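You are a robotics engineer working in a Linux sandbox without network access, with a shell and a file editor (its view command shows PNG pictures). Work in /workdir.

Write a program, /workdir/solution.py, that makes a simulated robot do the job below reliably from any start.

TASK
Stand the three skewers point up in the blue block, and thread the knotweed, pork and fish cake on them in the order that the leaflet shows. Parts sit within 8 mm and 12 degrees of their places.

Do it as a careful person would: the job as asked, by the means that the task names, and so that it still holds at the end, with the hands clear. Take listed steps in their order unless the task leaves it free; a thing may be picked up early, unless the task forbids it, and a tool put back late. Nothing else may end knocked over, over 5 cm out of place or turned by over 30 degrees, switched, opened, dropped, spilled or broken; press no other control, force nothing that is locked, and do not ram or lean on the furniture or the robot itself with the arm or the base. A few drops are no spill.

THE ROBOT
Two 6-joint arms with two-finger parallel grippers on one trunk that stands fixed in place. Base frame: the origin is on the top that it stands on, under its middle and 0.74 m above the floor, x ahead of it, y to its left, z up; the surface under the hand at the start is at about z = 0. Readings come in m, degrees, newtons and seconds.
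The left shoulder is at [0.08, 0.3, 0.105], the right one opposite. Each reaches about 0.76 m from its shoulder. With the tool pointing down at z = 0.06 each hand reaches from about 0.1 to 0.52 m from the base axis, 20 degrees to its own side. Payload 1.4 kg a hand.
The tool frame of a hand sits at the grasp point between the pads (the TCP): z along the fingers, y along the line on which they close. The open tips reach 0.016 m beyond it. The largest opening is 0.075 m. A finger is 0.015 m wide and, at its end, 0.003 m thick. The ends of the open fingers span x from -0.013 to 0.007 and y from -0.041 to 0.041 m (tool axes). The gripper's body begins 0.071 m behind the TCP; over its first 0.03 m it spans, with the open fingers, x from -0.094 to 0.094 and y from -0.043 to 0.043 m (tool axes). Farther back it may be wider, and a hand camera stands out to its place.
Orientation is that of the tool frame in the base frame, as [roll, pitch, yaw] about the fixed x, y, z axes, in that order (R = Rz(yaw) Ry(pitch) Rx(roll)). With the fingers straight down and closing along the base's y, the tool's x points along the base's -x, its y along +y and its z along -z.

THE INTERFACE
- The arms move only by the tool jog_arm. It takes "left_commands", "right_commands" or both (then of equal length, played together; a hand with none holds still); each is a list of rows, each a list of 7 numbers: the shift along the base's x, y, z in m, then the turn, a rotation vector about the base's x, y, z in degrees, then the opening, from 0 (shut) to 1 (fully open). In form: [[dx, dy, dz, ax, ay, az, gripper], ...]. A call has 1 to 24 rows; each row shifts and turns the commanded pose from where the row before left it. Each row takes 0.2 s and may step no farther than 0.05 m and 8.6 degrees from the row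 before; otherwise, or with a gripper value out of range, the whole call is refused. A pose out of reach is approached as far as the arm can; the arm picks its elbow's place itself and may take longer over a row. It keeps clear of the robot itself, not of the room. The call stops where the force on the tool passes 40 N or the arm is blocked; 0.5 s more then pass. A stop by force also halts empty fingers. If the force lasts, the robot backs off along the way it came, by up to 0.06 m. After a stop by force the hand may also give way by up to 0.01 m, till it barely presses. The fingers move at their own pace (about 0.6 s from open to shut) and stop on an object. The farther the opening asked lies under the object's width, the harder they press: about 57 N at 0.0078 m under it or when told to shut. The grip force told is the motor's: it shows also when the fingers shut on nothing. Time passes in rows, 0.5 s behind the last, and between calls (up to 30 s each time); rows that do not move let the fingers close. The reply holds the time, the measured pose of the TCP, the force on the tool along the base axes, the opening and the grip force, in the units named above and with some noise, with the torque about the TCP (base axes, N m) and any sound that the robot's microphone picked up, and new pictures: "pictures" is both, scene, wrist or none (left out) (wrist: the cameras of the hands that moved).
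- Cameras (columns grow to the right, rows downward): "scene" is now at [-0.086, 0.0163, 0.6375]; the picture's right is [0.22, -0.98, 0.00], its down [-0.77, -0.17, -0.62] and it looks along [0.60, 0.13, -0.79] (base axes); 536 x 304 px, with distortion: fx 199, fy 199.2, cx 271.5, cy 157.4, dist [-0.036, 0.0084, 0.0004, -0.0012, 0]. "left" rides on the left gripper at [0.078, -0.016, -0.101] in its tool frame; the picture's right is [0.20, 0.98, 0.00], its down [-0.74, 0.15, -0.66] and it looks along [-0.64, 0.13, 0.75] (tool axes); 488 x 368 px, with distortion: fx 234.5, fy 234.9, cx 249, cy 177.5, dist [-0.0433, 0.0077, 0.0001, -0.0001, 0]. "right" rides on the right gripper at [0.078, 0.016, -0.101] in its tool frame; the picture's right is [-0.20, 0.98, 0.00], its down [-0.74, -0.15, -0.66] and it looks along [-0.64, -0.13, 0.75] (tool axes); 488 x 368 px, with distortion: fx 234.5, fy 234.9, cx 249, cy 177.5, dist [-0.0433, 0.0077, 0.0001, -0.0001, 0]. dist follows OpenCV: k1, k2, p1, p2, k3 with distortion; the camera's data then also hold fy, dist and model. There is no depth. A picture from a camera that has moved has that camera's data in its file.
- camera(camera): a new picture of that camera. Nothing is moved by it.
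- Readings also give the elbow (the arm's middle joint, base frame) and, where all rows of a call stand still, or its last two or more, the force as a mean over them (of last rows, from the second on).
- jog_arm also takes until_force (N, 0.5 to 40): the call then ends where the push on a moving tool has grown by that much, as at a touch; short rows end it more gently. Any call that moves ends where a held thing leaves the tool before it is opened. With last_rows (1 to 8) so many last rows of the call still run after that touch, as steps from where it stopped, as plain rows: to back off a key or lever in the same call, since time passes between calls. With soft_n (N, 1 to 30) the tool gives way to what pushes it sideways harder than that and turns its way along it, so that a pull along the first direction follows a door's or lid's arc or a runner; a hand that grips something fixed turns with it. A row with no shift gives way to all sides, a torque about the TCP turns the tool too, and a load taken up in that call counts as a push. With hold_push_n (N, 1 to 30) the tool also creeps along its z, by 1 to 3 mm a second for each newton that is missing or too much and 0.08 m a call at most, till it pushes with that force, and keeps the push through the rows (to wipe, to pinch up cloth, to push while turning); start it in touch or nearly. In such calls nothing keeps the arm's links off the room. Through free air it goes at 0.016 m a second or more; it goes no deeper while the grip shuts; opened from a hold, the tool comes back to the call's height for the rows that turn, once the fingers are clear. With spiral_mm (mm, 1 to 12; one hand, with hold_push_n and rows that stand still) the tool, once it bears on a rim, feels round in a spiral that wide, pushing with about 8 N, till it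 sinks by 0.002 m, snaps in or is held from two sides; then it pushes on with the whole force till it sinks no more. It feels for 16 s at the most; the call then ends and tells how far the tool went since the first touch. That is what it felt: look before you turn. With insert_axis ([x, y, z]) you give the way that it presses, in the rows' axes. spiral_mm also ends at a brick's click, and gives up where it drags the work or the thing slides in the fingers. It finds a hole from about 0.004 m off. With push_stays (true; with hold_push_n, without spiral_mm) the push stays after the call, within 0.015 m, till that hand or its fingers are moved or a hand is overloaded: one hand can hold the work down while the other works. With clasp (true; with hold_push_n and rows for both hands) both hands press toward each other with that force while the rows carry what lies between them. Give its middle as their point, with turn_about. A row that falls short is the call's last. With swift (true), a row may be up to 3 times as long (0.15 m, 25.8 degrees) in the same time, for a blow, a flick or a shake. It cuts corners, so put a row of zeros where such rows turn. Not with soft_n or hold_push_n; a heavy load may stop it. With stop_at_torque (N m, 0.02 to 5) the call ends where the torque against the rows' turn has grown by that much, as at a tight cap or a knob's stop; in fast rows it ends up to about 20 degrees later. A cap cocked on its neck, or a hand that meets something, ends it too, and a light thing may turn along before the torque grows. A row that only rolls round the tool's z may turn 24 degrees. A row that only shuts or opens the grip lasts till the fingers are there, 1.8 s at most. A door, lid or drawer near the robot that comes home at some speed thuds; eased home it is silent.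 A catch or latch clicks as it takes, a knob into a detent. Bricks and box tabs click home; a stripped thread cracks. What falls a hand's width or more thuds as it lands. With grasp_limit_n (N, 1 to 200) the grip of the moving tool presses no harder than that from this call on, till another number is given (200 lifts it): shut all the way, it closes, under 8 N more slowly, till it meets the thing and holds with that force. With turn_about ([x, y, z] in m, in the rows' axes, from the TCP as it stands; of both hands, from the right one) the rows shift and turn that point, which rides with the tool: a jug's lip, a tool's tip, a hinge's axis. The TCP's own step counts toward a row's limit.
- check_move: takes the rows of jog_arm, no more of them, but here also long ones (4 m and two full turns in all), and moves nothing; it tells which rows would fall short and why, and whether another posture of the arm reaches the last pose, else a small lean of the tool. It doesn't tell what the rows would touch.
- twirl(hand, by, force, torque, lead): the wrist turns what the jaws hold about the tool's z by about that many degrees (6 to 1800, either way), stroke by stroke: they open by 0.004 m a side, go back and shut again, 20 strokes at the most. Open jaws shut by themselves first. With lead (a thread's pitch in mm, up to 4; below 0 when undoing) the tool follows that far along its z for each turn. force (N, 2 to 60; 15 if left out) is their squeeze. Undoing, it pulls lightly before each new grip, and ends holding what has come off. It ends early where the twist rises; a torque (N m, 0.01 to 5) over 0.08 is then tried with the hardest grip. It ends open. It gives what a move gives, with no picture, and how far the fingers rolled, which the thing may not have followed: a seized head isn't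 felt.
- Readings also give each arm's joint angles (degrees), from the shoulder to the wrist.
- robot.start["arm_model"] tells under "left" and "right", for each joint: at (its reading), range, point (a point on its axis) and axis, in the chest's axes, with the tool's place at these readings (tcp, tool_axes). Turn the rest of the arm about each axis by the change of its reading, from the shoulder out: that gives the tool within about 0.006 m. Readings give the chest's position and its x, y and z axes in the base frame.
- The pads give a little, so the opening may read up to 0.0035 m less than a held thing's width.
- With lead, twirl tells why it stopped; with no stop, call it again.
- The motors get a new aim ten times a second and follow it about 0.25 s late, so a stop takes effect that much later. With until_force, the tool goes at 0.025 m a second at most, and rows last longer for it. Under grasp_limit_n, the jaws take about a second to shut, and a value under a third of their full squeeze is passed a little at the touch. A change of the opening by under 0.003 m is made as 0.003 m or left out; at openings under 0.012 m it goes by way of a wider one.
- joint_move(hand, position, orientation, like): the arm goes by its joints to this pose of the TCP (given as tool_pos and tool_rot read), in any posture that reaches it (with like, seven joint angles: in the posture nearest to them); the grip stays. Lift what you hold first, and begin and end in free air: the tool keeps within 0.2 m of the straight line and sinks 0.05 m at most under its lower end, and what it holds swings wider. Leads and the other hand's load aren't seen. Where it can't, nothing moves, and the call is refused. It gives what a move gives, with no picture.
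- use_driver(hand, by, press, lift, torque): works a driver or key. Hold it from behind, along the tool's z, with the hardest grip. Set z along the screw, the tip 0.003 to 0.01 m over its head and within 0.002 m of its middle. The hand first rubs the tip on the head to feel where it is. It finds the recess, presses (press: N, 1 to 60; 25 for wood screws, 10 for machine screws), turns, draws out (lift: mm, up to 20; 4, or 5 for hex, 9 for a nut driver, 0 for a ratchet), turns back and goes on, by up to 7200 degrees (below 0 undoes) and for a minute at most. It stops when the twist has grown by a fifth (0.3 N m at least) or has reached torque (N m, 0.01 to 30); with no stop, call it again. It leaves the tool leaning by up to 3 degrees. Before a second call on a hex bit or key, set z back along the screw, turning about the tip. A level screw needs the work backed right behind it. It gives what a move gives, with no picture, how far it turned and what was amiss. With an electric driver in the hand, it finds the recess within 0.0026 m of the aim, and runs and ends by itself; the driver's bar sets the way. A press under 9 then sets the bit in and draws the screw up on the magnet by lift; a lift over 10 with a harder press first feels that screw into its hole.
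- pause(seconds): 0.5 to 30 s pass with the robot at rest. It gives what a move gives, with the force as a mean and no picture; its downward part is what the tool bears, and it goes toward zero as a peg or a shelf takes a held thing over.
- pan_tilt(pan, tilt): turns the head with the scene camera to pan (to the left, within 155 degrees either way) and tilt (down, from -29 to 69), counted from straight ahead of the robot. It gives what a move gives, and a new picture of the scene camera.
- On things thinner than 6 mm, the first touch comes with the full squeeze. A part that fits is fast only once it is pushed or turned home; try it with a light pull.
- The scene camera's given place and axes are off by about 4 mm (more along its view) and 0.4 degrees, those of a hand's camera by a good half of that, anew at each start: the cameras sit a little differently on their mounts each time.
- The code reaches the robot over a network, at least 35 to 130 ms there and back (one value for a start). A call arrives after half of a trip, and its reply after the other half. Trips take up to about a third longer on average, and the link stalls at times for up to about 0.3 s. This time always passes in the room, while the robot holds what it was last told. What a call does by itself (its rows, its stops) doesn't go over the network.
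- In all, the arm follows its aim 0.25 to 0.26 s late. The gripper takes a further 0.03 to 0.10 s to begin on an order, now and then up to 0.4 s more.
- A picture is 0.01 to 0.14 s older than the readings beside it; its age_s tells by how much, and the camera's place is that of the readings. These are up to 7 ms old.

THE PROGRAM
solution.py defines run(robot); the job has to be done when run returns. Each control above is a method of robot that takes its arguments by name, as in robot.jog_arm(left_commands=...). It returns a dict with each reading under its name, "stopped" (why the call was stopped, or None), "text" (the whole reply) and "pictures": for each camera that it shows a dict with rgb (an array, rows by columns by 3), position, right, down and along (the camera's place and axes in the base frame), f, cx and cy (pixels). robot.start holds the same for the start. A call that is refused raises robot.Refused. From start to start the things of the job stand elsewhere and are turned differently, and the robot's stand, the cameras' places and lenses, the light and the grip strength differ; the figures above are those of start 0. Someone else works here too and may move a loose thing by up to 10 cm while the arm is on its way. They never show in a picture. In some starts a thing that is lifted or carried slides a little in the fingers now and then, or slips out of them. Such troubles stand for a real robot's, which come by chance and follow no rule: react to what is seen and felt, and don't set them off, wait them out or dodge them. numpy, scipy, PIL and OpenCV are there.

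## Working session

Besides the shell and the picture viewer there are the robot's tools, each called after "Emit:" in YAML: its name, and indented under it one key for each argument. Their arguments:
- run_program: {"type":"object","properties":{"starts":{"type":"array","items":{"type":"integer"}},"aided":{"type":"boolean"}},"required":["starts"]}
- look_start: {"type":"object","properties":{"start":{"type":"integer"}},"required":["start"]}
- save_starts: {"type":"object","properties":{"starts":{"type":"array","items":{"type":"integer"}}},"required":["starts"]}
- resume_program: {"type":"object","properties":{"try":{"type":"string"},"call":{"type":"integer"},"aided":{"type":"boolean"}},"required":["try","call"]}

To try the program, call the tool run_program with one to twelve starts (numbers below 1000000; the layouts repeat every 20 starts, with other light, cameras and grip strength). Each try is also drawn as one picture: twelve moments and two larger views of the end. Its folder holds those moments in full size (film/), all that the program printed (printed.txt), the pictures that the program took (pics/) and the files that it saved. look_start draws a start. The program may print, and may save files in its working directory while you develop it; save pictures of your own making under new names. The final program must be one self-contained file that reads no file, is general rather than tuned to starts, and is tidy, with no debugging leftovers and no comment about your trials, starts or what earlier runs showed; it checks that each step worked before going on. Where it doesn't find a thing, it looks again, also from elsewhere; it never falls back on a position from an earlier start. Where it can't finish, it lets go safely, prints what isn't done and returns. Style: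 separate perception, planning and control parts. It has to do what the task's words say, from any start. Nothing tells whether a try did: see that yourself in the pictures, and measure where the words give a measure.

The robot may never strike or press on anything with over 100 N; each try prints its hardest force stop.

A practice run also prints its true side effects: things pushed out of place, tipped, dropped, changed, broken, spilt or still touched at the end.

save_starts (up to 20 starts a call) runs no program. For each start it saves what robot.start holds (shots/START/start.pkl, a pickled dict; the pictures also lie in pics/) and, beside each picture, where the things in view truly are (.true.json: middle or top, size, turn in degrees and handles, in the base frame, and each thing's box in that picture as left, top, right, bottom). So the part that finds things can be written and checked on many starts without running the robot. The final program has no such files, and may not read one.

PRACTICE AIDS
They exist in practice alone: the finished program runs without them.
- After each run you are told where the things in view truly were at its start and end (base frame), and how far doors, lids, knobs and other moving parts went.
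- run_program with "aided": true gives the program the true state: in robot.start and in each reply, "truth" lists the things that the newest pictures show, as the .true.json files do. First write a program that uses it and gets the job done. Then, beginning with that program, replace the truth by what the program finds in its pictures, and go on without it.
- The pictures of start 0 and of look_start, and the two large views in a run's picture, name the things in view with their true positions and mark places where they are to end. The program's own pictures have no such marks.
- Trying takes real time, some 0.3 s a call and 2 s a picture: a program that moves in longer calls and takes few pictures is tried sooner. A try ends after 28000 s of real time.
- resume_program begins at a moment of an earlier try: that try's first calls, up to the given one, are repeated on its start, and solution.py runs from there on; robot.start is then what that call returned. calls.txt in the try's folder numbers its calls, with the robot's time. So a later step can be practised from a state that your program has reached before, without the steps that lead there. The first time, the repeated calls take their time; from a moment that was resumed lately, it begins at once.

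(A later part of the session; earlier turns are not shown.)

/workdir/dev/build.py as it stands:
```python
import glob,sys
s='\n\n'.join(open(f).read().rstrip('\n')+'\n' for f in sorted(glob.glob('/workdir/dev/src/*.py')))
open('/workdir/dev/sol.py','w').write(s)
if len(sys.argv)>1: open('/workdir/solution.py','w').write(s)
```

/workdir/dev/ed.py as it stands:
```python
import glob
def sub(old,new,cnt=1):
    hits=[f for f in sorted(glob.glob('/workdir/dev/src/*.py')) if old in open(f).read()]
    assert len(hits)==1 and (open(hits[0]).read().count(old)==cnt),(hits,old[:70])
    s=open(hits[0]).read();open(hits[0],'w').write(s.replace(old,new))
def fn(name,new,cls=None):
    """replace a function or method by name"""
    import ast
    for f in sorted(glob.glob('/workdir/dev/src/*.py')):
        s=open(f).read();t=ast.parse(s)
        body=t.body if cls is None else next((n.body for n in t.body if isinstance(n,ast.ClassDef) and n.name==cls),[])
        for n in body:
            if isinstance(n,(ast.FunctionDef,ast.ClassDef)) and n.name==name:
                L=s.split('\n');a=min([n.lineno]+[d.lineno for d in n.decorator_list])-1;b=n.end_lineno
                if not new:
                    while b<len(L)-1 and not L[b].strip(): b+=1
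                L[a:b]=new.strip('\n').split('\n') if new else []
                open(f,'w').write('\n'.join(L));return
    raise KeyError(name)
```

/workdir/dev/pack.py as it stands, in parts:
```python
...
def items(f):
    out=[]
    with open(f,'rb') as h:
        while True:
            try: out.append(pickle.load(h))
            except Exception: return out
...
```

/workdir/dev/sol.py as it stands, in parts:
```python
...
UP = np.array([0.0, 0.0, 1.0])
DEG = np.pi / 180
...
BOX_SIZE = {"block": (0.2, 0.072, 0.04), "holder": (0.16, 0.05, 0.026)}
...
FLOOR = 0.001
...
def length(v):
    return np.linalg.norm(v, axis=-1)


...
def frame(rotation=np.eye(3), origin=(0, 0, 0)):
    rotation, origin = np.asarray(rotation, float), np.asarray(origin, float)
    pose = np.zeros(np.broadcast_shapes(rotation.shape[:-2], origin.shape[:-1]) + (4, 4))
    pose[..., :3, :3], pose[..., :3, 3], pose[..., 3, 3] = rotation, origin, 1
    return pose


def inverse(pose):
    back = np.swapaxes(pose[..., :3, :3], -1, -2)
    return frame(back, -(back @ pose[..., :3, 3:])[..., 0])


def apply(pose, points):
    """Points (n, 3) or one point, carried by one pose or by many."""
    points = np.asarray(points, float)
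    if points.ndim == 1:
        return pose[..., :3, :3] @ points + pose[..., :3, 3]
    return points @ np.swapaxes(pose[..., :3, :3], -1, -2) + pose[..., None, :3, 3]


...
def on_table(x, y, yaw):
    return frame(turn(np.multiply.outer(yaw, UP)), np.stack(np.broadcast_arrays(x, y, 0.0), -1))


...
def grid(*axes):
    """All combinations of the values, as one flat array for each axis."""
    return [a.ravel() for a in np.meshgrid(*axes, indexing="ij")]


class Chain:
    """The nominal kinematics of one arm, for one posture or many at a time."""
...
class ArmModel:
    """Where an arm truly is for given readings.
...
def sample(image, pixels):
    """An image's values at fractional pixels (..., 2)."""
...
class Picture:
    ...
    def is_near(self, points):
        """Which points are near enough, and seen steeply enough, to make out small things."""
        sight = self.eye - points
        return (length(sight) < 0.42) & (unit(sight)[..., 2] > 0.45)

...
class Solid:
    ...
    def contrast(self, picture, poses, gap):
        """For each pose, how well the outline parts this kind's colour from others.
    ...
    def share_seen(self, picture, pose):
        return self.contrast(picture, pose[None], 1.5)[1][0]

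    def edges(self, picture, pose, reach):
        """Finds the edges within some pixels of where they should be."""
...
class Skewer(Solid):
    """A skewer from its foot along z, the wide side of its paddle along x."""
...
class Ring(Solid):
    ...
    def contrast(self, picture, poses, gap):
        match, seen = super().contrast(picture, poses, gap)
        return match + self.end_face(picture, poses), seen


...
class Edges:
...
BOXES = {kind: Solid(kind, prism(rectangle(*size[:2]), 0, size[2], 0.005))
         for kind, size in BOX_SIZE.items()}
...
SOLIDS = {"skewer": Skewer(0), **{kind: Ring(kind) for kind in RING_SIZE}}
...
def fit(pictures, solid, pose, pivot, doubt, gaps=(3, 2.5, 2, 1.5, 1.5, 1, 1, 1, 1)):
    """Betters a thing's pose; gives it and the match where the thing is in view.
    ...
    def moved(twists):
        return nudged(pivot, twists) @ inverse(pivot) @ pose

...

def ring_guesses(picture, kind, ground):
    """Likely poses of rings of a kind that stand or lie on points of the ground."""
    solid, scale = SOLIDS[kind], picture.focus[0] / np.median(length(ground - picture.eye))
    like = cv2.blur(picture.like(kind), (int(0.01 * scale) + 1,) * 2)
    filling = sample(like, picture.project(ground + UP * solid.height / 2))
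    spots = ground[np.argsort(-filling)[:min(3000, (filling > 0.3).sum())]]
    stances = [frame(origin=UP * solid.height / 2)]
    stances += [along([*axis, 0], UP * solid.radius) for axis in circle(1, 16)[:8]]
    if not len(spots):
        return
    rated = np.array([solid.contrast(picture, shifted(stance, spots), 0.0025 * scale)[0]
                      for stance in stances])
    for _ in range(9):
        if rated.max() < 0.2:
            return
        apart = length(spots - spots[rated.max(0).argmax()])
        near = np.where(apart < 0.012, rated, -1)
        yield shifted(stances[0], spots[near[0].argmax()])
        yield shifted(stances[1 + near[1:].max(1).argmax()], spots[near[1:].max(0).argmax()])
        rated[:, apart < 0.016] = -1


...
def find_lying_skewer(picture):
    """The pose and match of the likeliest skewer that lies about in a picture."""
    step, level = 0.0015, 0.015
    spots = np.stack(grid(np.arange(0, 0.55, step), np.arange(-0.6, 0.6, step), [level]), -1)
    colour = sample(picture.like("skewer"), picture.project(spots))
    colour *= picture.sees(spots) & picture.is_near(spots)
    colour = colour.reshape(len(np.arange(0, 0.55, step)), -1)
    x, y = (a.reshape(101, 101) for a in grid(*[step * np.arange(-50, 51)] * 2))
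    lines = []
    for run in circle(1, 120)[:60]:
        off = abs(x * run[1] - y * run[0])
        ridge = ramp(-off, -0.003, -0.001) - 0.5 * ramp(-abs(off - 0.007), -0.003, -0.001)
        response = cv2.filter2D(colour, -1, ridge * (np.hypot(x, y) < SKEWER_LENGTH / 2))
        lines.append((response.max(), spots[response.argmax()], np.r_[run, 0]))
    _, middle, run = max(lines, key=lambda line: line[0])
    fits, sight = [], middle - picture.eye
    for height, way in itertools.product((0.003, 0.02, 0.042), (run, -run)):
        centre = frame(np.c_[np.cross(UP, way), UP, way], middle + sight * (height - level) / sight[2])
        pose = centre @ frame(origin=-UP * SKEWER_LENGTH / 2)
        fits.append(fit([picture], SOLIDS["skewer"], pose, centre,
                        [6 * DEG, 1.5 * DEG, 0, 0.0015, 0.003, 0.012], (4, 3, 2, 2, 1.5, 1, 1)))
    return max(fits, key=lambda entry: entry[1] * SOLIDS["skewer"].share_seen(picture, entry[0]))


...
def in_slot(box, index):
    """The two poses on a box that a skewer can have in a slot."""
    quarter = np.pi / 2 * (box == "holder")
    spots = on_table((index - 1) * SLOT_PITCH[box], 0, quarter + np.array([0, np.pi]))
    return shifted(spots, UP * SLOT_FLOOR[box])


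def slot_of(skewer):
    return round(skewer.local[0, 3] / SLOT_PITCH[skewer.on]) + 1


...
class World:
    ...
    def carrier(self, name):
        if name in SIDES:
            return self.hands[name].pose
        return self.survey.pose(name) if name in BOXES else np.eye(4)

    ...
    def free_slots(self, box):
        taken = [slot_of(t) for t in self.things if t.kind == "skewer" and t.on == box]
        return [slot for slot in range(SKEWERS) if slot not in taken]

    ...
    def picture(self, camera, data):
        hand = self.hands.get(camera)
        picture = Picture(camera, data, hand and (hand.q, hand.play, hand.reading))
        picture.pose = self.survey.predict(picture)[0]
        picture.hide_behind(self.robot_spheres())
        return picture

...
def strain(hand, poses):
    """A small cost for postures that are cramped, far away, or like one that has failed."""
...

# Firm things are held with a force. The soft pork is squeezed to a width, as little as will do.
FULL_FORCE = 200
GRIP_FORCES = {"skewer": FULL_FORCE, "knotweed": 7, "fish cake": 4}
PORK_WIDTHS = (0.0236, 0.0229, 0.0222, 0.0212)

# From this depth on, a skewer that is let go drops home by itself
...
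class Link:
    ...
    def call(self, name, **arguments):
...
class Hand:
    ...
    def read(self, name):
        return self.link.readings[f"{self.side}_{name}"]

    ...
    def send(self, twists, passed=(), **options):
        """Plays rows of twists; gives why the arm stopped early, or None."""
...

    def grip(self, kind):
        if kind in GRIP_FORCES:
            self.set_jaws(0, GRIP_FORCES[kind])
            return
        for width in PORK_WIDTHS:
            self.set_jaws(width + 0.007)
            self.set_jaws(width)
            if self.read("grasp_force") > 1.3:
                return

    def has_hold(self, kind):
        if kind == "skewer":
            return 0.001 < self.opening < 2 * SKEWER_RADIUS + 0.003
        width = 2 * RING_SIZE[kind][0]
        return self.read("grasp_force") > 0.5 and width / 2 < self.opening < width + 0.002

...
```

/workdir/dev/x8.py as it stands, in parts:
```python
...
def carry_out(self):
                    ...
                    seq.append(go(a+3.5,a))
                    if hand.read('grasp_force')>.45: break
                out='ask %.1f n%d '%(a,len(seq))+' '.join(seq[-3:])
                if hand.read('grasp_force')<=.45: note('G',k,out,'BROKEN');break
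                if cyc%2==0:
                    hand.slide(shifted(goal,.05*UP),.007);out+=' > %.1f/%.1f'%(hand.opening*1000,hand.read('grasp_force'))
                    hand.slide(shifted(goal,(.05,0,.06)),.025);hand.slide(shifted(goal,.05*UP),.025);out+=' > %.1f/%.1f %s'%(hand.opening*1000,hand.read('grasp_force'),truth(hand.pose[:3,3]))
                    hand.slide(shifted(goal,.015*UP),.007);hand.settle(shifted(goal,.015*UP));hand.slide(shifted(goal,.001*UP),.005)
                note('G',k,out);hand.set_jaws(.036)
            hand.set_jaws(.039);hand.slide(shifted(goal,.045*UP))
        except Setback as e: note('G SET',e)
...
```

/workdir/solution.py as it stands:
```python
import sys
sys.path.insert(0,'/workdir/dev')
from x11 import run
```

```bash
cd /workdir; cat dev/src/30_plan.py; cat dev/wrap.py
```

```text
# =========================================================================================
# Planning
# =========================================================================================

SKEWER_OPENING = 0.026
OVER_POINT = SKEWER_LENGTH + 0.032
RING_RELEASE = 0.01
RING_LIFT = 0.045
JOINT_REACH = np.array([0.4, 0.4, 0.35, 0.2, 0.18, 0.1])
UNFIT = -1.0

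# How far an arm keeps from things on its way, before and after its errors are known
WIDE_MARGIN, MARGIN = 0.043, 0.025


@dataclass
class Obstacle:
    """A prism about its pose's origin: half sizes, widened in x and y by a rounding."""
    pose: np.ndarray
    half: np.ndarray
    rounding: float = 0.0

    def distance(self, points):
        local = abs((points - self.pose[:3, 3]) @ self.pose[:3, :3]) - self.half
        x, y, z = np.moveaxis(local, -1, 0)
        flat = np.hypot(np.maximum(x, 0), np.maximum(y, 0)) + np.minimum(np.maximum(x, y), 0)
        flat -= self.rounding
        return np.hypot(np.maximum(flat, 0), np.maximum(z, 0)) + np.minimum(np.maximum(flat, z), 0)


def cuboid(pose, low, high):
    low, high = np.array(low, float), np.array(high, float)
    return Obstacle(pose @ frame(origin=(low + high) / 2), (high - low) / 2)


def cylinder(start, end, radius):
    start, end = np.array(start, float), np.array(end, float)
    return Obstacle(along(end - start, (start + end) / 2), UP * length(end - start) / 2, radius)


def arm_obstacles(hand, posture, opening):
    """An arm in a posture, for the other one to keep clear of."""
    tool, points, _ = hand.model.forward(posture)
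    tips, roots = opening / 2 + 0.012, max(opening / 2 + 0.028, 0.05)
    bones = (points[1:3], link_spheres(points)[[4, 10], :3], points[3:5])
    return [cuboid(tool, (-0.04, -tips, -0.02), (0.008, tips, 0.018)),
            cuboid(tool, (-0.1, -roots, -0.12), (0.008, roots, -0.02)),
            cuboid(tool, (0, -0.04, -0.13), (0.105, 0.04, -0.085)),
            cylinder(*apply(tool, [(-0.044, 0, -0.1), (-0.044, 0, -0.21)]), 0.04),
            *(cylinder(a + 0.04 * unit(a - b), b + 0.04 * unit(b - a), 0.05) for a, b in bones)]


def fixed_obstacles(world):
    """The table, the head's post, the bounds of the working area and all large things."""
    room, card = np.eye(4), world.card
    trays = list(world.trays.values())
    left, right = (max([0.49] + [way * tray[1, 3] + 0.25 for tray in trays]) for way in (1, -1))
    top = 0 if len(trays) == len(HEAP_KINDS) else 0.028
    found = [cuboid(room, (-1, -1, -1), (1, 1, top)), cylinder((0, 0, 0), (0, 0, 0.7), 0.065),
             cuboid(room, (-1, left, 0), (1, 1, 1)), cuboid(room, (-1, -1, 0), (1, -right, 1)),
             cuboid(room, (card[0, 3] + 0.22, -1, 0), (1, 1, 1)),
             cuboid(card @ CARD_FACE, (-CARD_SIZE[0] / 2 - 0.005, 0, -0.04),
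                    (CARD_SIZE[0] / 2 + 0.005, CARD_SIZE[1], 0.006))]
    for kind, (x, y, z) in BOX_SIZE.items():
        found.append(cuboid(world.carrier(kind), (-x / 2, -y / 2, 0), (x / 2, y / 2, z)))
    for tray, quarter in itertools.product(trays, range(4)):
        x, y = np.roll(TRAY_SIZE[:2], quarter) / 2
        found.append(cuboid(tray @ on_table(0, 0, quarter * np.pi / 2), (x - 0.01, -y, 0),
                            (x, y, TRAY_SIZE[2])))
    return found


def obstacles(world, skip=()):
    """All but the robot and what it holds. While a skewer is missing, it may be in any slot."""
    things = [thing for thing in world.things if thing.on not in SIDES and thing not in skip]
    if world.lacks_skewer():
        things += [Thing("skewer", box, in_slot(box, i)[0])
                   for box in BOXES for i in world.free_slots(box)]
    found = fixed_obstacles(world)
    for thing in things:
        ends, radius = thing.extent()
        found.append(cylinder(*apply(world.pose(thing), ends), radius))
    return found


def leeway(hand, postures):
    """How far postures are from the joints' limits, and from the hand meeting its own arm."""
    tool, points, _ = hand.model.chain.forward(np.nan_to_num(postures))
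    body = np.stack(grid(np.linspace(-0.07, 0.004, 4), [-0.058, 0, 0.058], [-0.072, -0.047], [0.07]), -1)
    camera = (0.084, -0.016 * OUTWARD[hand.side], -0.107, 0.083)
    spheres = carried(tool, np.vstack([body, camera]))
    foot, least = points[:, :1] * [1, 1, 0], 0.2 * (hand.model.room(postures) - 3 * DEG)
    for start, end, slimmer in ((foot, foot + 0.095 * UP, 0), (points[:, 1:2], points[:, 2:3], 0.014)):
        offsets, run = spheres[..., :3] - start, end - start
        share = np.clip((offsets * run).sum(-1) / length(run) ** 2, 0, 1)
        gaps = length(offsets - share[..., None] * run) - spheres[..., 3] + slimmer
        least = np.minimum(least, 2 * gaps.min(1))
    return least


def span(a, b):
    """Roughly how far the hand moves between two postures."""
    return length((a - b) * JOINT_REACH)


def strain(hand, poses):
    """A small cost for postures that are cramped, far away, or like one that has failed."""
    postures = np.nan_to_num(hand.model.backward(poses))
    cost = 0.006 * ramp(-leeway(hand, postures), -0.06, 0) + 0.004 * span(postures, hand.q)
    for posture in hand.shunned:
        cost += 0.03 * ramp(-span(postures, posture), -0.08, -0.02)
    return cost


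class Space:
    """The free space of one arm, with its fingers at an opening and perhaps a load in them."""

    FAR, DEEP = 0.05, 0.008

    def __init__(self, hand, obstacles, opening, load=None):
        self.hand, self.obstacles = hand, obstacles
        self.spheres = hand_spheres(hand.side, round(opening, 3))
        if load is not None:
            self.spheres = np.vstack([self.spheres, load])

    def clearance(self, postures):
        """The least gap to any obstacle for each posture."""
        gaps = np.full(len(postures), self.FAR)
        tool, points, _ = self.hand.model.forward(postures)
        for spheres in (carried(tool, self.spheres), link_spheres(points)):
            low = (spheres[..., :3] - spheres[..., 3:]).min(1)
            high = (spheres[..., :3] + spheres[..., 3:]).max(1)
            for thing in self.obstacles:
                extent = abs(thing.pose[:3, :3]) @ (thing.half + [thing.rounding, thing.rounding, 0])
                apart = np.maximum(low - thing.pose[:3, 3], thing.pose[:3, 3] - high) - extent
                near = length(np.maximum(apart, 0)) <= np.maximum(gaps, 0)
                near &= gaps > -self.DEEP
                if near.any():
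                    found = thing.distance(spheres[near, :, :3]) - spheres[near, :, 3]
                    gaps[near] = np.minimum(gaps[near], found.min(1))
        return gaps

    def gaps(self, poses, heights=(0,)):
        """The least gap for each pose, raised by each of the heights; below 0 if out of reach."""
        least = np.full(len(poses), self.FAR)
        for height in heights:
            postures = self.hand.model.backward(shifted(poses, np.multiply.outer(height, UP)))
            least[leeway(self.hand, postures) < 0] = UNFIT
            usable = least > -self.DEEP
            least[usable] = np.minimum(least[usable], self.clearance(postures[usable]))
        return least

    def best_free(self, poses, rating, margin):
        """The best rated of the poses that keep a margin."""
        for batch in np.array_split(poses[np.argsort(-rating)], len(poses) // 200 + 1):
            free = batch[self.gaps(batch) >= margin]
            if len(free):
                return free[0]
        raise Setback(f"there is no free place for the {self.hand.side} hand")

    def route(self, start, goal, margin):
        """Postures that lead from start to goal, with the margin or as much of it as can be."""
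        random = np.random.default_rng(0)
        for share in (1, 0.6, 0.6, 0.3) if np.isfinite(goal).all() else ():
            postures = self.search(np.array([start, goal]), share * margin, random)
            if postures is not None:
                return postures
        raise Setback(f"there is no free way for the {self.hand.side} arm")

    def search(self, ends, margin, random):
        """A short chain of postures between two ends, near which it may be as tight as they are."""
        tight, cramped = self.clearance(ends) - 0.003, leeway(self.hand, ends) - 0.003

        def free(postures):
            away = 0.12 * span(postures[:, None], ends)
            return ((leeway(self.hand, postures) >= np.minimum((cramped + away).min(1), 0))
                    & (self.clearance(postures) >= np.minimum((tight + away).min(1), margin)))

        def passable(a, b):
            shares = np.linspace(0, 1, int(span(a, b) / 0.012) + 2)[1:, None]
            return all(free(a + (b - a) * shares[i::3]).all() for i in (1, 0, 2))

        if passable(*ends):
            return ends[1:]
        shares = np.clip(random.uniform(-0.3, 1.3, (700, 1)), 0, 1)
        scatter = random.standard_normal((700, 6)) * random.uniform(0.015, 0.13, (700, 1))
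        nodes = ends[0] + (ends[1] - ends[0]) * shares + scatter / np.maximum(JOINT_REACH, 0.25)
        nodes = np.vstack([ends, nodes[free(nodes)][:200]])
        spans = span(nodes[:, None], nodes)
        queue, chains = [(0.0, 0.0, 0, 0)], {}
        for _ in range(3000):
            if not queue:
                break
            _, cost, node, parent = heapq.heappop(queue)
            if node not in chains and (node == 0 or passable(nodes[parent], nodes[node])):
                chains[node] = chains[parent] + [node] if node else []
                if node == 1:
                    return nodes[chains[node]]
                for other in set(range(len(nodes))) - set(chains):
                    further = cost + spans[node, other] + 0.02
                    heapq.heappush(queue, (further + 1.5 * spans[other, 1], further, other, node))
        return None


def transit_space(world, hand, extra=()):
    """The space in which an arm travels: with its load, and with the other arm where it is."""
    other, held, load = world.other(hand), world.held(hand), None
    if held:
        ends, radius = held.extent()
        load = rod(*apply(held.local, ends), radius, int(length(ends[1] - ends[0]) / 0.008) + 1)
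    around = obstacles(world) + arm_obstacles(other, other.q, other.opening) + list(extra)
    return Space(hand, around, max(hand.opening, hand.jaws), load)


def is_in_the_way(other, hand, poses):
    """Whether the other arm is near some poses of a hand, or near its way to the first."""
    postures = hand.model.backward(poses)
    postures = np.vstack([np.linspace(hand.q, postures[0], 12)[1:], postures])
    space = Space(hand, arm_obstacles(other, other.q, other.opening), FULL_OPENING)
    return space.clearance(np.nan_to_num(postures)).min() < 0.035


def plan_rest(world, hand):
    """A pose high over the arm's own side, clear of the middle of the table."""
    way = OUTWARD[hand.side]
    x, y, z, azimuth = grid([0.24, 0.28], [0.31, 0.35, 0.39], [0.21, 0.25, 0.29],
                            DEG * np.arange(0, 31, 10))
    poses = tool_pose(np.c_[x, way * y, z], way * azimuth, 15 * DEG + 3.5 * (z - 0.19))
    rating = transit_space(world, hand).gaps(poses) + 0.03 * y - 0.02 * z - strain(hand, poses)
    return poses[rating.argmax()]


@functools.lru_cache(maxsize=2)
def viewpoints(hand):
    """Many tool poses that an arm can take over the table."""
    low, high = np.clip(hand.model.chain.limits.T + [[9 * DEG], [-9 * DEG]], -2, 3)
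    high[0], random, found = -low[0], np.random.default_rng(0), []
    for _ in range(8):
        poses = hand.model.chain.forward(random.uniform(low, high, (30000, 6)))[0]
        found.append(poses[(poses[:, 0, 3] > 0) & (abs(poses[:, 2, 3] - 0.25) < 0.21)])
    return np.vstack(found)


def choose_view(space, points, margin, merit):
    """The free and easy tool pose that frames some points, and has the most merit.

    merit(poses, eyes) rates many poses, given with the places of the camera.
    """
    hand, random = space.hand, np.random.default_rng(0)
    poses = viewpoints(hand)
    local = apply(inverse(poses @ hand.lens), points.mean(0))
    poses = poses[hand.sight.shows(local, 20) & (abs(length(local) - 0.29) < 0.13)]
    for step in (0.025, 0.018, 0.012, 0.007, 0):
        poses = poses[hand.model.room(hand.model.backward(poses)) > 9 * DEG]
        poses = poses[leeway(hand, hand.model.backward(poses)) > 0.02]
        local = apply(inverse(poses @ hand.lens), points)
        rating = 2 * hand.sight.shows(local, 10).mean(1) + 0.4 * hand.sight.shows(local, 50).mean(1)
        rating += merit(poses, apply(poses, hand.lens[:3, 3])) - 40 * strain(hand, poses)
        best = space.best_free(poses, rating, margin)
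        twists = step * random.standard_normal((800, 6)) * [6, 6, 6, 1, 1, 1]
        poses = nudged(best, np.vstack([np.zeros(6), twists]))
    return best


def share_in_sight(eyes, points, spheres):
    """For each eye, the share of the points that no sphere hides."""
    shares = np.zeros(len(eyes))
    for point in points:
        offsets, rays = spheres[:, :3] - point, unit(eyes - point)
        ahead = rays @ offsets.T
        cut = (offsets ** 2).sum(1) - ahead ** 2 < spheres[:, 3] ** 2
        shares += ~(cut & (ahead > spheres[:, 3]) & (ahead < length(eyes - point)[:, None])).any(1)
    return shares / len(points)


def plan_novel_view(world, hand, used):
    """A pose that shows block and holder, in a posture unlike the used ones."""
    points = np.vstack([apply(world.carrier(kind), np.c_[rectangle(*size[:2]), [size[2]] * 4])
                        for kind, size in BOX_SIZE.items()])

    def merit(poses, eyes):
        postures, sight = hand.model.backward(poses), points.mean(0) - eyes
        novelty = [length((postures - q) * [2, 1, 1, 1, 1.5, 0.6]) for q in used]
        rating = np.minimum(np.min(novelty, 0), 1.5) if used else -2 * span(postures, hand.q)
        return rating - 4 * abs(length(sight) - 0.24) - 2 * ramp(unit(sight)[:, 2], -0.6, -0.3)

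    return choose_view(transit_space(world, hand), points, hand.margin + 0.006, merit)


def plan_view(world, hand, points, distance, direction, tried):
    """A pose that shows some points, along a direction if it can, unlike the tried eyes."""
    hiding = world.spheres(hand)

    def merit(_, eyes):
        sight = points.mean(0) - eyes
        rating = 2 * unit(sight) @ unit(direction) - abs(length(sight) / distance - 1)
        rating -= sum(ramp(-length(eyes - eye), -0.12, 0) for eye in tried)
        return rating + share_in_sight(eyes, points, hiding)

    return choose_view(transit_space(world, hand), points, MARGIN, merit)


def plan_watch(world, hand, worker_poses, points):
    """A pose from which one hand's camera sees the other's work from the side.

    No other skewer should show before or behind the work.
    """
    worker, target = world.other(hand), points.mean(0)
    fingers = hand_spheres(worker.side, round(worker.opening, 3))
    hiding = np.vstack([carried(worker_poses[0], fingers), world.thing_spheres(SIDES)])
< truncated lines 311-324 >
...        for part in arm_obstacles(worker, posture, worker.opening + 0.02)]
    return choose_view(transit_space(world, hand, reserved), points, MARGIN, merit)


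@dataclass
class Pick:
    """How to take a thing: the tool's pose in its frame, the opening, the height to come from."""
    rating: float
    hand: "Hand"
    thing: Thing
    grasp: np.ndarray
    opening: float
    lift: float


@dataclass
class Planting:
    """Where a skewer is to stand: a box, and its pose on that."""
    rating: float
    box: str
    local: np.ndarray


@dataclass
class Threading:
    """A ring's poses on a skewer: just over the point, and as far down as the hand is free."""
    rating: float
    over: np.ndarray
    down: np.ndarray


def best_of(options, complaint):
    options = [option for option in options if option.rating > UNFIT / 2]
    if not options:
        raise Setback(complaint)
    return max(options, key=lambda option: option.rating)


def skewer_ease(hand, around, poses, heights, least):
    """Rates tool poses at which a skewer is taken or left, by the gaps on the way in and out."""
    gaps = Space(hand, around, SKEWER_OPENING).gaps(poses, heights)
    return np.where(gaps > least, np.minimum(gaps, 0.015) - strain(hand, poses), UNFIT)


def plantings(world, hand, skewer, grasps, boxes, least):
    """Each way to stand a skewer in a free slot, rated for each grasp; the holder is a detour."""
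    around, heights = obstacles(world, [skewer]), (0, 0.035, OVER_POINT - grasps[:, 2, 3])
    for box in boxes:
        for local in (pose for slot in world.free_slots(box) for pose in in_slot(box, slot)):
            ease = skewer_ease(hand, around, world.carrier(box) @ local @ grasps, heights, least)
            yield ease - 0.05 * (box == "holder"), box, local


def plan_planting(world, hand, boxes):
    """The best slot for a held skewer; the one that it came from is the last choice."""
    skewer, options = world.held(hand), []
    grasp, came_from = inverse(skewer.local), apply(skewer.source, skewer.seat[:3, 3])
    for ease, box, local in plantings(world, hand, skewer, grasp[None], boxes, 0.002):
        same = length(apply(world.carrier(box), local[:3, 3]) - came_from) < 0.025
        options.append(Planting(ease[0] - 0.05 * same, box, local))
    return best_of(options, "the skewer cannot go into a slot as it is held")


def skewer_grasps(pose):
    """Tool poses in the frame of a standing or lying skewer, their merits, and the lifts."""
    if is_standing(pose):
        azimuth, tilt, depth = grid(DEG * np.arange(0, 360, 10), DEG * np.arange(5, 66, 10),
                                    [0.025, 0.04])
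        grasps = tool_pose(np.outer(SKEWER_LENGTH - depth, UP), azimuth, tilt)
        grasps = grasps @ frame(origin=-PAD * [1, 0, 0])
        return grasps, 0.1 * depth - 0.005 * abs(tilt - 15 * DEG), OVER_POINT - grasps[:, 2, 3]
    flip, tilt, depth = grid([0, np.pi], DEG * np.arange(-35, 36, 5), [0.02, 0.035, 0.05, 0.07])
    tips = apply(pose, np.outer(SKEWER_LENGTH - depth, UP))
    tips[:, 2] += FINGER_FRONT * abs(np.sin(tilt)) - 1.5 * SKEWER_RADIUS
    poses = tool_pose(tips, heading(pose[:3, 2]) + flip, tilt) @ frame(origin=-UP * FINGER[0, 0])
    return inverse(pose) @ poses, 0.1 * depth - 0.01 * abs(tilt), np.full(len(poses), 0.05)


def plan_skewer_pick(world):
    """The best way to take a loose skewer so that it can be stood up.

    A lying one comes first, and so does one that there are only few ways to take.
    """
    lying = [skewer for skewer in world.loose("skewer") if skewer.on == "table"]
    least, lowest = (0, 0.005) if lying else (0.004, 0)
    options = []
    for skewer in lying or world.loose("skewer"):
        pose, around, ratings = world.pose(skewer), obstacles(world, [skewer]), []
        grasps, merits, lifts = skewer_grasps(pose)
        for hand in world.hands.values():
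            rating = merits + skewer_ease(hand, around, pose @ grasps, (lowest, 0.03, lifts), least)
            usable = rating > UNFIT / 2
            ways = plantings(world, hand, skewer, grasps[usable], BOXES, 0.004)
            rating[usable] += np.max([ease for ease, _, _ in ways], 0)
            ratings.append(rating)
        urgency = 0.03 * ramp(-(np.array(ratings) > 0).sum(), -40, -10)
        for hand, rating in zip(world.hands.values(), ratings):
            best = rating.argmax()
            options.append(Pick(rating[best] + urgency, hand, skewer, grasps[best], SKEWER_OPENING,
                                lifts[best]))
    return best_of(options, "no skewer can be taken for a free slot")


def plan_threading(world, hand, stack, kind, grasp):
    """The best way to put a ring on a stack, given the tool's pose in the ring's frame."""
    radius, height = RING_SIZE[kind]
    skewer = world.pose(stack.skewer)
    levels = np.linspace(SKEWER_LENGTH + height / 2 + 0.01, stack.top() + height / 2 + 0.002, 20)
    spin, flip = grid(DEG * np.arange(0, 360, 10), [0, np.pi])
    rings = on_table(0, 0, spin) @ frame(turn(np.outer(flip, [1, 0, 0])), levels[0] * UP)
    space = Space(hand, obstacles(world), 2 * radius + RING_RELEASE)
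    rings = rings[space.gaps(skewer @ rings @ grasp, (0, 0.015)) > 0.006]
    if not len(rings):
        return Threading(UNFIT, None, None)
    ways = shifted(rings[:, None], np.outer(levels - levels[0], UP))
    gaps = space.gaps((skewer @ ways @ grasp).reshape(-1, 4, 4)).reshape(len(rings), -1)
    gaps = np.minimum.accumulate(gaps, 1)
    reached = (gaps > 0.004).sum(1) - 1
    rating = -0.15 * (levels[reached] - levels[-1]) - strain(hand, skewer @ rings @ grasp)
    rating += 0.5 * np.minimum(gaps[np.arange(len(rings)), reached // 2], 0.01)
    rating[levels[reached] > max(SKEWER_LENGTH - height, levels[-1] + 0.01)] = UNFIT
    best = rating.argmax()
    return Threading(rating[best], rings[best], ways[best, reached[best]])


def plan_held_threading(world, hand, stack):
    ring = world.held(hand)
    options = [plan_threading(world, hand, stack, ring.kind, inverse(ring.seat))]
    return best_of(options if ring.match > POOR_MATCH else [],
                   f"the {ring.kind} cannot be threaded as it is held")


def ring_grasps(pose):
    """For each way of holding a ring that stands or lies, the tool poses that give it."""
    if is_standing(pose):
        azimuths, tilts, above = DEG * np.arange(0, 360, 6), (-10, 0, 10, 20, 30), 0.004
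    else:
        azimuths = heading(pose[:3, 2]) + np.add(*grid([0, np.pi], DEG * np.array([0, -8, 8])))
        tilts, above = (-30, -20, -10, 0, 10), 0.002
    for tilt in tilts:
        yield tilt, tool_pose(pose[:3, 3] + UP * above, azimuths, tilt * DEG) @ frame(origin=-PAD)


def ring_gaps(world, hand, ring, poses, opening):
    """The gaps on the way down to a loose ring; the fingers may come close to the table."""
    around = obstacles(world, [ring])[1:] + [cuboid(np.eye(4), (-1, -1, -1), (1, 1, -0.004))]
    return Space(hand, around, opening).gaps(poses, (0, 0.015, RING_LIFT))


def plan_ring_pick(world, stack, kind):
    """The best way to take a ring of a kind so that it can be threaded on a stack.

    Where there is no other way, a finger may brush a neighbour or the tray's rim, or the ring
    is taken only to be set down in a better place.
    """
    options, threadings = [], {}
    for hand, ring in itertools.product(world.hands.values(), world.supply(kind)):
        standing = is_standing(ring.local)
        merit = 0.01 * standing + 0.02 * min(ring.match - 0.6, 0)
        merit += 0.01 * np.clip(OUTWARD[hand.side] * ring.local[1, 3] / 0.1, -1, 0)
        for (tilt, poses), slack in itertools.product(ring_grasps(ring.local), (0.012, 0.007)):
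            opening = 2 * RING_SIZE[kind][0] + slack
            gaps = ring_gaps(world, hand, ring, poses, opening)
            ease = np.minimum(gaps, 0.005) + 8 * np.minimum(gaps, 0) + slack / 3 - strain(hand, poses)
            ease -= 0.02 * abs(poses[:, :3, 1] @ ring.local[:3, 2])
            if gaps[ease.argmax()] > -0.006:
                grasp, style = inverse(ring.local) @ poses[ease.argmax()], (hand, standing, tilt)
                if style not in threadings:
                    held = inverse(seated(kind, inverse(grasp)))
                    threadings[style] = plan_threading(world, hand, stack, kind, held).rating
                rating = merit + ease.max() + max(threadings[style], -0.2)
                options.append(Pick(rating, hand, ring, grasp, opening, RING_LIFT))
    return best_of(options, f"no {kind} can be taken for its skewer")


def plan_set_down(world, hand):
    """The tool's pose at which to let go of a ring: in a roomy part of a tray, in easy reach."""
    ring = world.held(hand)
    radius, height = RING_SIZE[ring.kind]
    pose = ring.source @ ring.seat
    rest = FLOOR + (height / 2 if is_standing(pose) else radius)
    level = frame(pose[:3, :3], rest * UP) @ inverse(ring.seat)
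    x, y, spin = grid(np.linspace(-0.07, 0.07, 9), np.linspace(-0.05, 0.05, 7), np.arange(0, 360, 20))
    poses = np.vstack([tray @ on_table(x, y, spin * DEG) @ level for tray in world.trays.values()])
    reach = length((poses[:, :3, 3] - hand.model.chain.points[0])[:, :2])
    space = Space(hand, obstacles(world)[1:], 2 * radius + RING_RELEASE,
                  np.r_[ring.seat[:3, 3], 0.02])
    gaps = space.gaps(poses, (0, RING_LIFT))
    return poses[(np.minimum(gaps, 0.01) - 0.03 * abs(reach - 0.22) - strain(hand, poses)).argmax()]


def adjust_ring_pick(world, pick, planned):
    """The tool's pose for a ring that was seen anew; None if that calls for another plan."""
    seen = pick.thing.local
    swing = 0 if is_standing(seen) else wrap(heading(seen[:3, 2]) - heading(planned[:3, 2]), np.pi)
    shift = (seen - planned)[:3, 3]
    goals = np.array([planned, nudged(planned, np.r_[swing * UP, shift])]) @ pick.grasp
    before, after = ring_gaps(world, pick.hand, pick.thing, goals, pick.opening)
    alike = is_standing(seen) == is_standing(planned) and abs(swing) < 20 * DEG
    return goals[1] if alike and after > min(max(before, -0.006), 0) - 0.002 else None
"""Development wrapper: logs calls, fits and steps."""
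import resource,sys,pickle,time,traceback,os,gzip
sys.path.insert(0,'/workdir/dev')
import sol
from sol import *
np.set_printoptions(precision=1,suppress=True,linewidth=200)
class Rec:
    def __init__(s,robot): s.robot=robot;s.start=robot.start;s.Refused=robot.Refused;s.log=[];s.t=0;s.pics=0;s.out=open('log.stream','wb');pickle.dump(robot.start,s.out)
    def __getattr__(s,n):
        def f(**a):
            t=time.time();r=getattr(s.robot,n)(**a);s.t+=time.time()-t;s.log.append((n,a,{k:v for k,v in r.items() if k!='pictures'}));s.pics+=len(r.get('pictures',()));pickle.dump((n,a,r),s.out);s.out.flush()
            if r.get('stopped'): note('STOP',r['stopped'])
            for l in r.get('text','').split('\n'):
                if 'out of reach' in l or 'sound' in l or 'heard' in l: note('TEXT',l[:200])
            return r
        return f
F=None;REC=None;JOB=None;FITS=[]
def note(*a):
    print(f'[{len(REC.log)}]',*a,file=F,flush=True)
def mm(T): return np.r_[T[:3,3]*1000]
def hook(cls,name,after=None,before=None):
    old=getattr(cls,name,None)
    if old is None: return
    def f(*a,**k):
        if before: before(*a,**k)
        r=old(*a,**k)
        if after: after(r,*a,**k)
        return r
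    setattr(cls,name,f)
def keep(tag,pics,solid,pose,m):
    pickle.dump((len(REC.log),tag,[(p.camera,np.clip(p.rgb,0,255).astype(np.uint8),p.pose,p.focus,p.centre,p.cover.astype(np.float16)) for p in pics],solid,pose,m),FITS);FITS.flush()
def tl(T): return 'tilt %.0f az %.0f'%(np.degrees(np.arccos(np.clip(-T[2,2],-1,1))),np.degrees(heading(-T[:3,0])))
def held_after(m,w,pics,hand):
    t=w.held(hand);P=w.pose(t);B=inverse(w.carrier('block'))@P;keep('held',pics,t.kind,P,m)
    note('  held',t.kind,'m %.2f'%m,'tool',mm(t.local),'ang %.1f'%np.degrees(np.arctan2(t.local[0,2],-t.local[2,2])),'block',mm(B),'lean',np.degrees(B[:2,2]),'spin %.1f'%np.degrees(wrap(heading(B[:3,0]),np.pi)) if t.kind=='skewer' else '','F',hand.read('wrist_force'),'op',hand.opening,hand.read('grasp_force'))
def standing_after(m,w,pics,sk):
    keep('stand',pics,'skewer',w.pose(sk),m);note('  stand m %.2f'%m,'tip',apply(sk.local,[0,0,.15])*1000)
def rings(w): return ' '.join(f'{t.kind[0]}{"S" if abs(t.local[2,2])>.7 else "L"}{t.local[0,3]*1000:.0f},{t.local[1,3]*1000:.0f}:{t.match*100:.0f}' for t in w.loose(*RING_SIZE))
LAST=[None]
def install():
    hook(World,'note_held',held_after);hook(World,'note_standing',standing_after)
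    of=sol.fit
    def fit(*a,**k):
        LAST[0]=of(*a,**k);return LAST[0]
    sol.fit=fit
    hook(World,'note_threaded',lambda r,w,pics,st,least:(keep('stack',pics,st.wanted[len(st.rings)-bool(r)],*LAST[0]),note('  stack',r,'m %.2f'%LAST[0][1],mm(inverse(w.carrier('block'))@LAST[0][0]))))
    hook(World,'note_lying',lambda r,w,pics,sk:(keep('lying',pics,'skewer',sk.local,LAST[0][1]),note('  lying',r,mm(sk.local),sk.local[:3,2]*100)))
    hook(World,'holder_match',lambda r,w,p:note('  holder m %.2f'%r))
    hook(Job,'scan_trays',lambda r,j:note('  rings',rings(j.world)))
    hook(Job,'find_skewer',before=lambda j:note('FIND SKEWER'))
    hook(Job,'put_back',before=lambda j,h:note('PUT BACK'))
    hook(Job,'holds_next_ring',before=lambda j,h:note('INSPECT'))
    hook(World,'read_card',lambda r,w,p:note('card',r and [''.join(k[0] for k in s) for s in r]))
    hook(Survey,'add',lambda r,s,p,h:r and note('  astray',p.camera,r))
    hook(Job,'approach',before=lambda j,p:note('PICK',p.hand.side,p.thing.kind,mm(j.world.pose(p.thing)),tl(j.world.pose(p.thing)@p.grasp),'rating %.4f'%p.rating,'open',round(p.opening,3),'m %.2f'%p.thing.match))
    hook(Hand,'grip',lambda r,h,k:note('  grasped',h.opening,h.read('grasp_force')))
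    hook(Job,'bring',lambda r,j,h,poses,pts:note('  watcher',mm(j.world.other(h).pose),tl(j.world.other(h).pose),'dist %.0f'%(1000*length(apply(j.world.other(h).pose,j.world.other(h).lens[:3,3])-pts.mean(0))),'worker',tl(poses[0]),'down to %.0f'%(poses[-1][2,3]*1000)))
    hook(World,'note_twist',lambda r,w,p,sk:note('  twist to %.1f'%np.degrees(wrap(heading((inverse(w.carrier('block'))@w.pose(sk))[:3,0]),np.pi))))
    hook(Job,'take_stock',before=lambda j:note('TAKE STOCK'))
    hook(Hand,'feel_for_hole',before=lambda h:note('  SPIRAL'))
    hook(Job,'__init__',lambda r,j,robot:globals().update(JOB=j))
    def pr(*a): note('PRINT',*a);print(f'[{len(REC.log)}]',*a)
    sol.print=pr
def run(robot):
    global F,REC,FITS
    FITS=open('fits.stream','wb');F=open('notes.txt','w');REC=Rec(robot);install();t=time.time();c=time.process_time()
    try: sol.run(REC)
    except Exception: traceback.print_exc(file=F);print(traceback.format_exc()[-700:])
    finally:
        print('wall %.0f sim %.0f cpu %.0f calls %d pics %d'%(time.time()-t,REC.t,time.process_time()-c,len(REC.log),REC.pics),'MB',resource.getrusage(resource.RUSAGE_SELF).ru_maxrss//1024)
        F.close()
```

```bash
cd /workdir; cat > tmp/e1.py <<'EOF'
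import sys;sys.path.insert(0,'dev')
from ed import *
sub('''# Firm things are held with a force. The soft pork is squeezed to a width, as little as will do.
FULL_FORCE = 200
GRIP_FORCES = {"skewer": FULL_FORCE, "knotweed": 7, "fish cake": 4}
PORK_WIDTHS = (0.0236, 0.0229, 0.0222, 0.0212)
''','''# The jaws close more slowly for a light grip. On the soft pork they also stop at a width.
FULL_FORCE = 200
GRIP_FORCES = {"skewer": FULL_FORCE, "knotweed": 7, "fish cake": 4, "pork": 1}
PORK_WIDTHS = (0.024, 0.024, 0.022, 0.02)
''')
fn('set_jaws','''
    def set_jaws(self, opening, force=FULL_FORCE, rows=2):
        self.jaws = opening
        self.send(np.zeros((rows, 6)), grasp_limit_n=force)

    def presses(self, least):
        """Whether the jaws press with some force; a low reading is taken again."""
        for _ in range(2):
            if self.read("grasp_force") <= least:
                self.link.call("pause", seconds=0.5)
        return self.read("grasp_force") > least
''','Hand')
fn('grip','''
    def grip(self, kind):
        if kind != "pork":
            self.set_jaws(0, GRIP_FORCES[kind])
            return
        opening = self.jaws
        for width in PORK_WIDTHS:
            self.set_jaws(width, GRIP_FORCES[kind], 6)
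            if self.presses(0.6):
                return
            self.set_jaws(opening)
''','Hand')
sub('''return self.read("grasp_force") > 0.5 and width / 2 < self.opening < width + 0.002''','''return width / 2 < self.opening < width + 0.002 and self.presses(0.3)''')
EOF
python3 tmp/e1.py; python3 dev/build.py x; awk 'length>100{print FILENAME":"FNR": "length}' solution.py; python3 - <<'EOF'
import ast,re
s=open('/workdir/solution.py').read();t=ast.parse(s)
names=[n.name for n in ast.walk(t) if isinstance(n,(ast.FunctionDef,ast.ClassDef))]+[x.id for n in t.body if isinstance(n,ast.Assign) for x in ast.walk(n.targets[0]) if isinstance(x,ast.Name)]
for n in set(names):
    if len(re.findall(r'\b'+n+r'\b',s))<2: print('unused',n)
EOF
python3 -m pyflakes solution.py 2>&1 | head
```

```text
solution.py:499: 101
solution.py:521: 101
solution.py:766: 103
solution.py:776: 104
solution.py:939: 107
solution.py:947: 101
solution.py:959: 102
solution.py:1026: 103
solution.py:1083: 101
solution.py:1085: 101
solution.py:1197: 110
solution.py:1228: 103
solution.py:1258: 105
solution.py:1373: 105
solution.py:1377: 103
solution.py:1418: 101
solution.py:1771: 102
solution.py:1790: 102
solution.py:1843: 103
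solution.py:1895: 101
solution.py:2438: 104
unused on_level
python3.13: No module named pyflakes
```

```bash
cd /workdir; awk 'length>100{print FNR": "$0}' solution.py; grep -n "on_level" dev/*.py | grep -v sol.py | cut -c1-80 | head
```

```text
499:             jump = length(sample(picture.tones, inner) - sample(picture.tones, outer)) / np.sqrt(gap)
521:             values = sum(sample(picture.rgb, lines + d * across) for d in (-1.5, -0.5, 0.5, 1.5)) / 4
766:         centre = frame(np.c_[np.cross(UP, way), UP, way], middle + sight * (height - level) / sight[2])
776:         return np.mean([solid.contrast(p, on_table(*(place + offsets).T), gap)[0] for p in pictures], 0)
939:             spread = np.linalg.cholesky(relative @ self.spread @ relative.T + np.diag(picture.jitter ** 2))
947:         """Takes a picture in, given what may hide the boxes; names those that have clearly moved."""
959:             found.update({kind: BOXES[kind].edges(picture, self.pose(kind), reach) for kind in found})
1026:     return max(in_slot(skewer.on, slot_of(skewer)), key=lambda pose: pose[:3, 0] @ skewer.local[:3, 0])
1083:         spots = np.stack(grid(np.arange(0, 0.55, 0.003), np.arange(-0.62, 0.62, 0.003), [FLOOR]), -1)
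1085:             outside = (abs(apply(inverse(self.carrier(kind)), spots)[:, :2]) - [x / 2, y / 2]).max(1)
1197:             if picture.is_near(ring.local[:3, 3]) and SOLIDS[ring.kind].share_seen(picture, ring.local) > 0.9:
1228:         pose, match = fit(pictures, Skewer(low + 0.002), start, frame(origin=apply(start, 0.015 * UP)),
1258:             slid = fit(pictures, solid, pose, pivot, doubt * [2, 5, 2, 3, 1.5, 4], (5, 4, 3, 3, 2, 2))[0]
1373:     body = np.stack(grid(np.linspace(-0.07, 0.004, 4), [-0.058, 0, 0.058], [-0.072, -0.047], [0.07]), -1)
1377:     for start, end, slimmer in ((foot, foot + 0.095 * UP, 0), (points[:, 1:2], points[:, 2:3], 0.014)):
1418:                 extent = abs(thing.pose[:3, :3]) @ (thing.half + [thing.rounding, thing.rounding, 0])
1771:             ease = np.minimum(gaps, 0.005) + 8 * np.minimum(gaps, 0) + slack / 3 - strain(hand, poses)
1790:     x, y, spin = grid(np.linspace(-0.07, 0.07, 9), np.linspace(-0.05, 0.05, 7), np.arange(0, 360, 20))
1843:         self.model = ArmModel(Chain(link.readings["arm_model"][side], link.readings["chest position"]))
1895:         effort = np.r_[0, np.cumsum(np.maximum(length(twists[:, 3:]), 0.22 * length(twists[:, :3])))]
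2438:         print(f"Not done: {len(world.free_slots('block'))} skewers are not in the block; not threaded:",
```

```bash
cd /workdir; cat > tmp/e2.py <<'EOF'
import sys;sys.path.insert(0,'dev')
from ed import *
fn('on_level','','Picture')
sub('''            jump = length(sample(picture.tones, inner) - sample(picture.tones, outer)) / np.sqrt(gap)
''','''            jump = length(sample(picture.tones, inner) - sample(picture.tones, outer))
            jump /= np.sqrt(gap)
''')
sub('''            values = sum(sample(picture.rgb, lines + d * across) for d in (-1.5, -0.5, 0.5, 1.5)) / 4
''','''            values = np.mean([sample(picture.rgb, lines + d * across)
                              for d in (-1.5, -0.5, 0.5, 1.5)], 0)
''')
sub('''        centre = frame(np.c_[np.cross(UP, way), UP, way], middle + sight * (height - level) / sight[2])
''','''        centre = frame(np.c_[np.cross(UP, way), UP, way],
                       middle + sight * (height - level) / sight[2])
''')
sub('''        return np.mean([solid.contrast(p, on_table(*(place + offsets).T), gap)[0] for p in pictures], 0)
''','''        poses = on_table(*(place + offsets).T)
        return np.mean([solid.contrast(picture, poses, gap)[0] for picture in pictures], 0)
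''')
sub('''            spread = np.linalg.cholesky(relative @ self.spread @ relative.T + np.diag(picture.jitter ** 2))
''','''            spread = np.linalg.cholesky(relative @ self.spread @ relative.T
                                        + np.diag(picture.jitter ** 2))
''')
sub('''"""Takes a picture in, given what may hide the boxes; names those that have clearly moved."""''','''"""Takes a picture in, given what may hide the boxes; names those that have moved."""''')
sub('''            found.update({kind: BOXES[kind].edges(picture, self.pose(kind), reach) for kind in found})
''','''            for kind in found:
                found[kind] = BOXES[kind].edges(picture, self.pose(kind), reach)
''')
sub('''    return max(in_slot(skewer.on, slot_of(skewer)), key=lambda pose: pose[:3, 0] @ skewer.local[:3, 0])
''','''    poses = in_slot(skewer.on, slot_of(skewer))
    return poses[(poses[:, :3, 0] @ skewer.local[:3, 0]).argmax()]
''')
sub('''        spots = np.stack(grid(np.arange(0, 0.55, 0.003), np.arange(-0.62, 0.62, 0.003), [FLOOR]), -1)
        for kind, (x, y, z) in BOX_SIZE.items():
            outside = (abs(apply(inverse(self.carrier(kind)), spots)[:, :2]) - [x / 2, y / 2]).max(1)
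''','''        spots = table_spots(0.003, FLOOR)
        for kind, (x, y, z) in BOX_SIZE.items():
            local = apply(inverse(self.carrier(kind)), spots)
            outside = (abs(local[:, :2]) - [x / 2, y / 2]).max(1)
''')
sub('''def ring_guesses(picture, kind, ground):''','''def table_spots(step, height):
    """Points at a height all over the part of the table that the arms reach."""
    return np.stack(grid(np.arange(0, 0.55, step), np.arange(-0.62, 0.62, step), [height]), -1)


def ring_guesses(picture, kind, ground):''')
sub('''    spots = np.stack(grid(np.arange(0, 0.55, step), np.arange(-0.6, 0.6, step), [level]), -1)
''','''    spots = table_spots(step, level)
''')
sub('''    colour = colour.reshape(len(np.arange(0, 0.55, step)), -1)
''','''    colour = colour.reshape(len(np.unique(spots[:, 0])), -1)
''')
sub('''            if picture.is_near(ring.local[:3, 3]) and SOLIDS[ring.kind].share_seen(picture, ring.local) > 0.9:
''','''            in_view = SOLIDS[ring.kind].share_seen(picture, ring.local) > 0.9
            if in_view and picture.is_near(ring.local[:3, 3]):
''')
sub('''        pose, match = fit(pictures, Skewer(low + 0.002), start, frame(origin=apply(start, 0.015 * UP)),
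''','''        pivot = frame(origin=apply(start, 0.015 * UP))
        pose, match = fit(pictures, Skewer(low + 0.002), start, pivot,
''')
sub('''            slid = fit(pictures, solid, pose, pivot, doubt * [2, 5, 2, 3, 1.5, 4], (5, 4, 3, 3, 2, 2))[0]
''','''            wider = doubt * [2, 5, 2, 3, 1.5, 4]
            slid = fit(pictures, solid, pose, pivot, wider, (5, 4, 3, 3, 2, 2))[0]
''')
sub('''    body = np.stack(grid(np.linspace(-0.07, 0.004, 4), [-0.058, 0, 0.058], [-0.072, -0.047], [0.07]), -1)
''','''    body = np.stack(grid(np.linspace(-0.07, 0.004, 4), [-0.058, 0, 0.058], [-0.072, -0.047],
                         [0.07]), -1)
''')
sub('''    for start, end, slimmer in ((foot, foot + 0.095 * UP, 0), (points[:, 1:2], points[:, 2:3], 0.014)):
''','''    base, upper_arm = (foot, foot + 0.095 * UP, 0), (points[:, 1:2], points[:, 2:3], 0.014)
    for start, end, slimmer in (base, upper_arm):
''')
sub('''                extent = abs(thing.pose[:3, :3]) @ (thing.half + [thing.rounding, thing.rounding, 0])
''','''                half = thing.half + [thing.rounding, thing.rounding, 0]
                extent = abs(thing.pose[:3, :3]) @ half
''')
sub('''            ease = np.minimum(gaps, 0.005) + 8 * np.minimum(gaps, 0) + slack / 3 - strain(hand, poses)
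            ease -= 0.02 * abs(poses[:, :3, 1] @ ring.local[:3, 2])
''','''            ease = np.minimum(gaps, 0.005) + 8 * np.minimum(gaps, 0) + slack / 3
            ease -= strain(hand, poses) + 0.02 * abs(poses[:, :3, 1] @ ring.local[:3, 2])
''')
sub('''    x, y, spin = grid(np.linspace(-0.07, 0.07, 9), np.linspace(-0.05, 0.05, 7), np.arange(0, 360, 20))
    poses = np.vstack([tray @ on_table(x, y, spin * DEG) @ level for tray in world.trays.values()])
''','''    spots = on_table(*grid(np.linspace(-0.07, 0.07, 9), np.linspace(-0.05, 0.05, 7),
                           DEG * np.arange(0, 360, 20)))
    poses = np.vstack([tray @ spots @ level for tray in world.trays.values()])
''')
sub('''        self.model = ArmModel(Chain(link.readings["arm_model"][side], link.readings["chest position"]))
''','''        chain = Chain(link.readings["arm_model"][side], link.readings["chest position"])
        self.model = ArmModel(chain)
''')
sub('''        effort = np.r_[0, np.cumsum(np.maximum(length(twists[:, 3:]), 0.22 * length(twists[:, :3])))]
''','''        sizes = np.maximum(length(twists[:, 3:]), 0.22 * length(twists[:, :3]))
        effort = np.r_[0, np.cumsum(sizes)]
''')
sub('''        print(f"Not done: {len(world.free_slots('block'))} skewers are not in the block; not threaded:",
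              ", ".join(missing) if world.stacks else "all")
''','''        print(f"Not done: {len(world.free_slots('block'))} skewers are not in the block;",
              "not threaded:", ", ".join(missing) if world.stacks else "all")
''')
EOF
python3 tmp/e2.py; python3 dev/build.py x; awk 'length>100{print FNR": "$0}' solution.py; python3 -c "import solution"; sed -n 1,40p dev/replay.py
```

```text
"""Replays a run's log through the current code (as far as the calls agree)."""
import sys,pickle,glob,os,time
os.environ['OPENBLAS_NUM_THREADS']='1'
sys.path.insert(0,'/workdir/dev')
import numpy as np
class End(BaseException): pass
class Fake:
    class Refused(Exception): pass
    def __init__(s,run,upto=None,strict=False):
        d=glob.glob(f'/workdir/runs/{run}*')[0];s.start,s.log=pickle.load(open(d+'/log.pkl','rb'));s.i=0;s.upto=upto or len(s.log);s.dir=d
    def __getattr__(s,n):
        def f(**a):
            if s.i>=s.upto: raise End('end')
            m,b,r=s.log[s.i]
            if m!=n or set(a)!=set(b) or (n=='camera' and a!=b): raise End(f'diverged at {s.i+1}: {n} {list(a)} vs {m} {list(b)}')
            s.i+=1;return r
        return f
def replay(run,upto=None,quiet=False,setup=None):
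    import wrap,sol
    fk=Fake(run,upto);wrap.F=open(os.devnull,'w') if quiet else sys.stdout;wrap.REC=wrap.Rec(fk)
    if not getattr(wrap,'done',0): wrap.install();wrap.done=1;sol.print=lambda *a:wrap.note('PRINT',*a)
    if setup: setup(wrap,sol)
    try: sol.run(wrap.REC)
    except End as e: print(e)
    except Exception:
        import traceback;print(traceback.format_exc()[-900:])
    return wrap.JOB,fk
if __name__=='__main__':
    replay(sys.argv[1],int(sys.argv[2]) if len(sys.argv)>2 else None)
```

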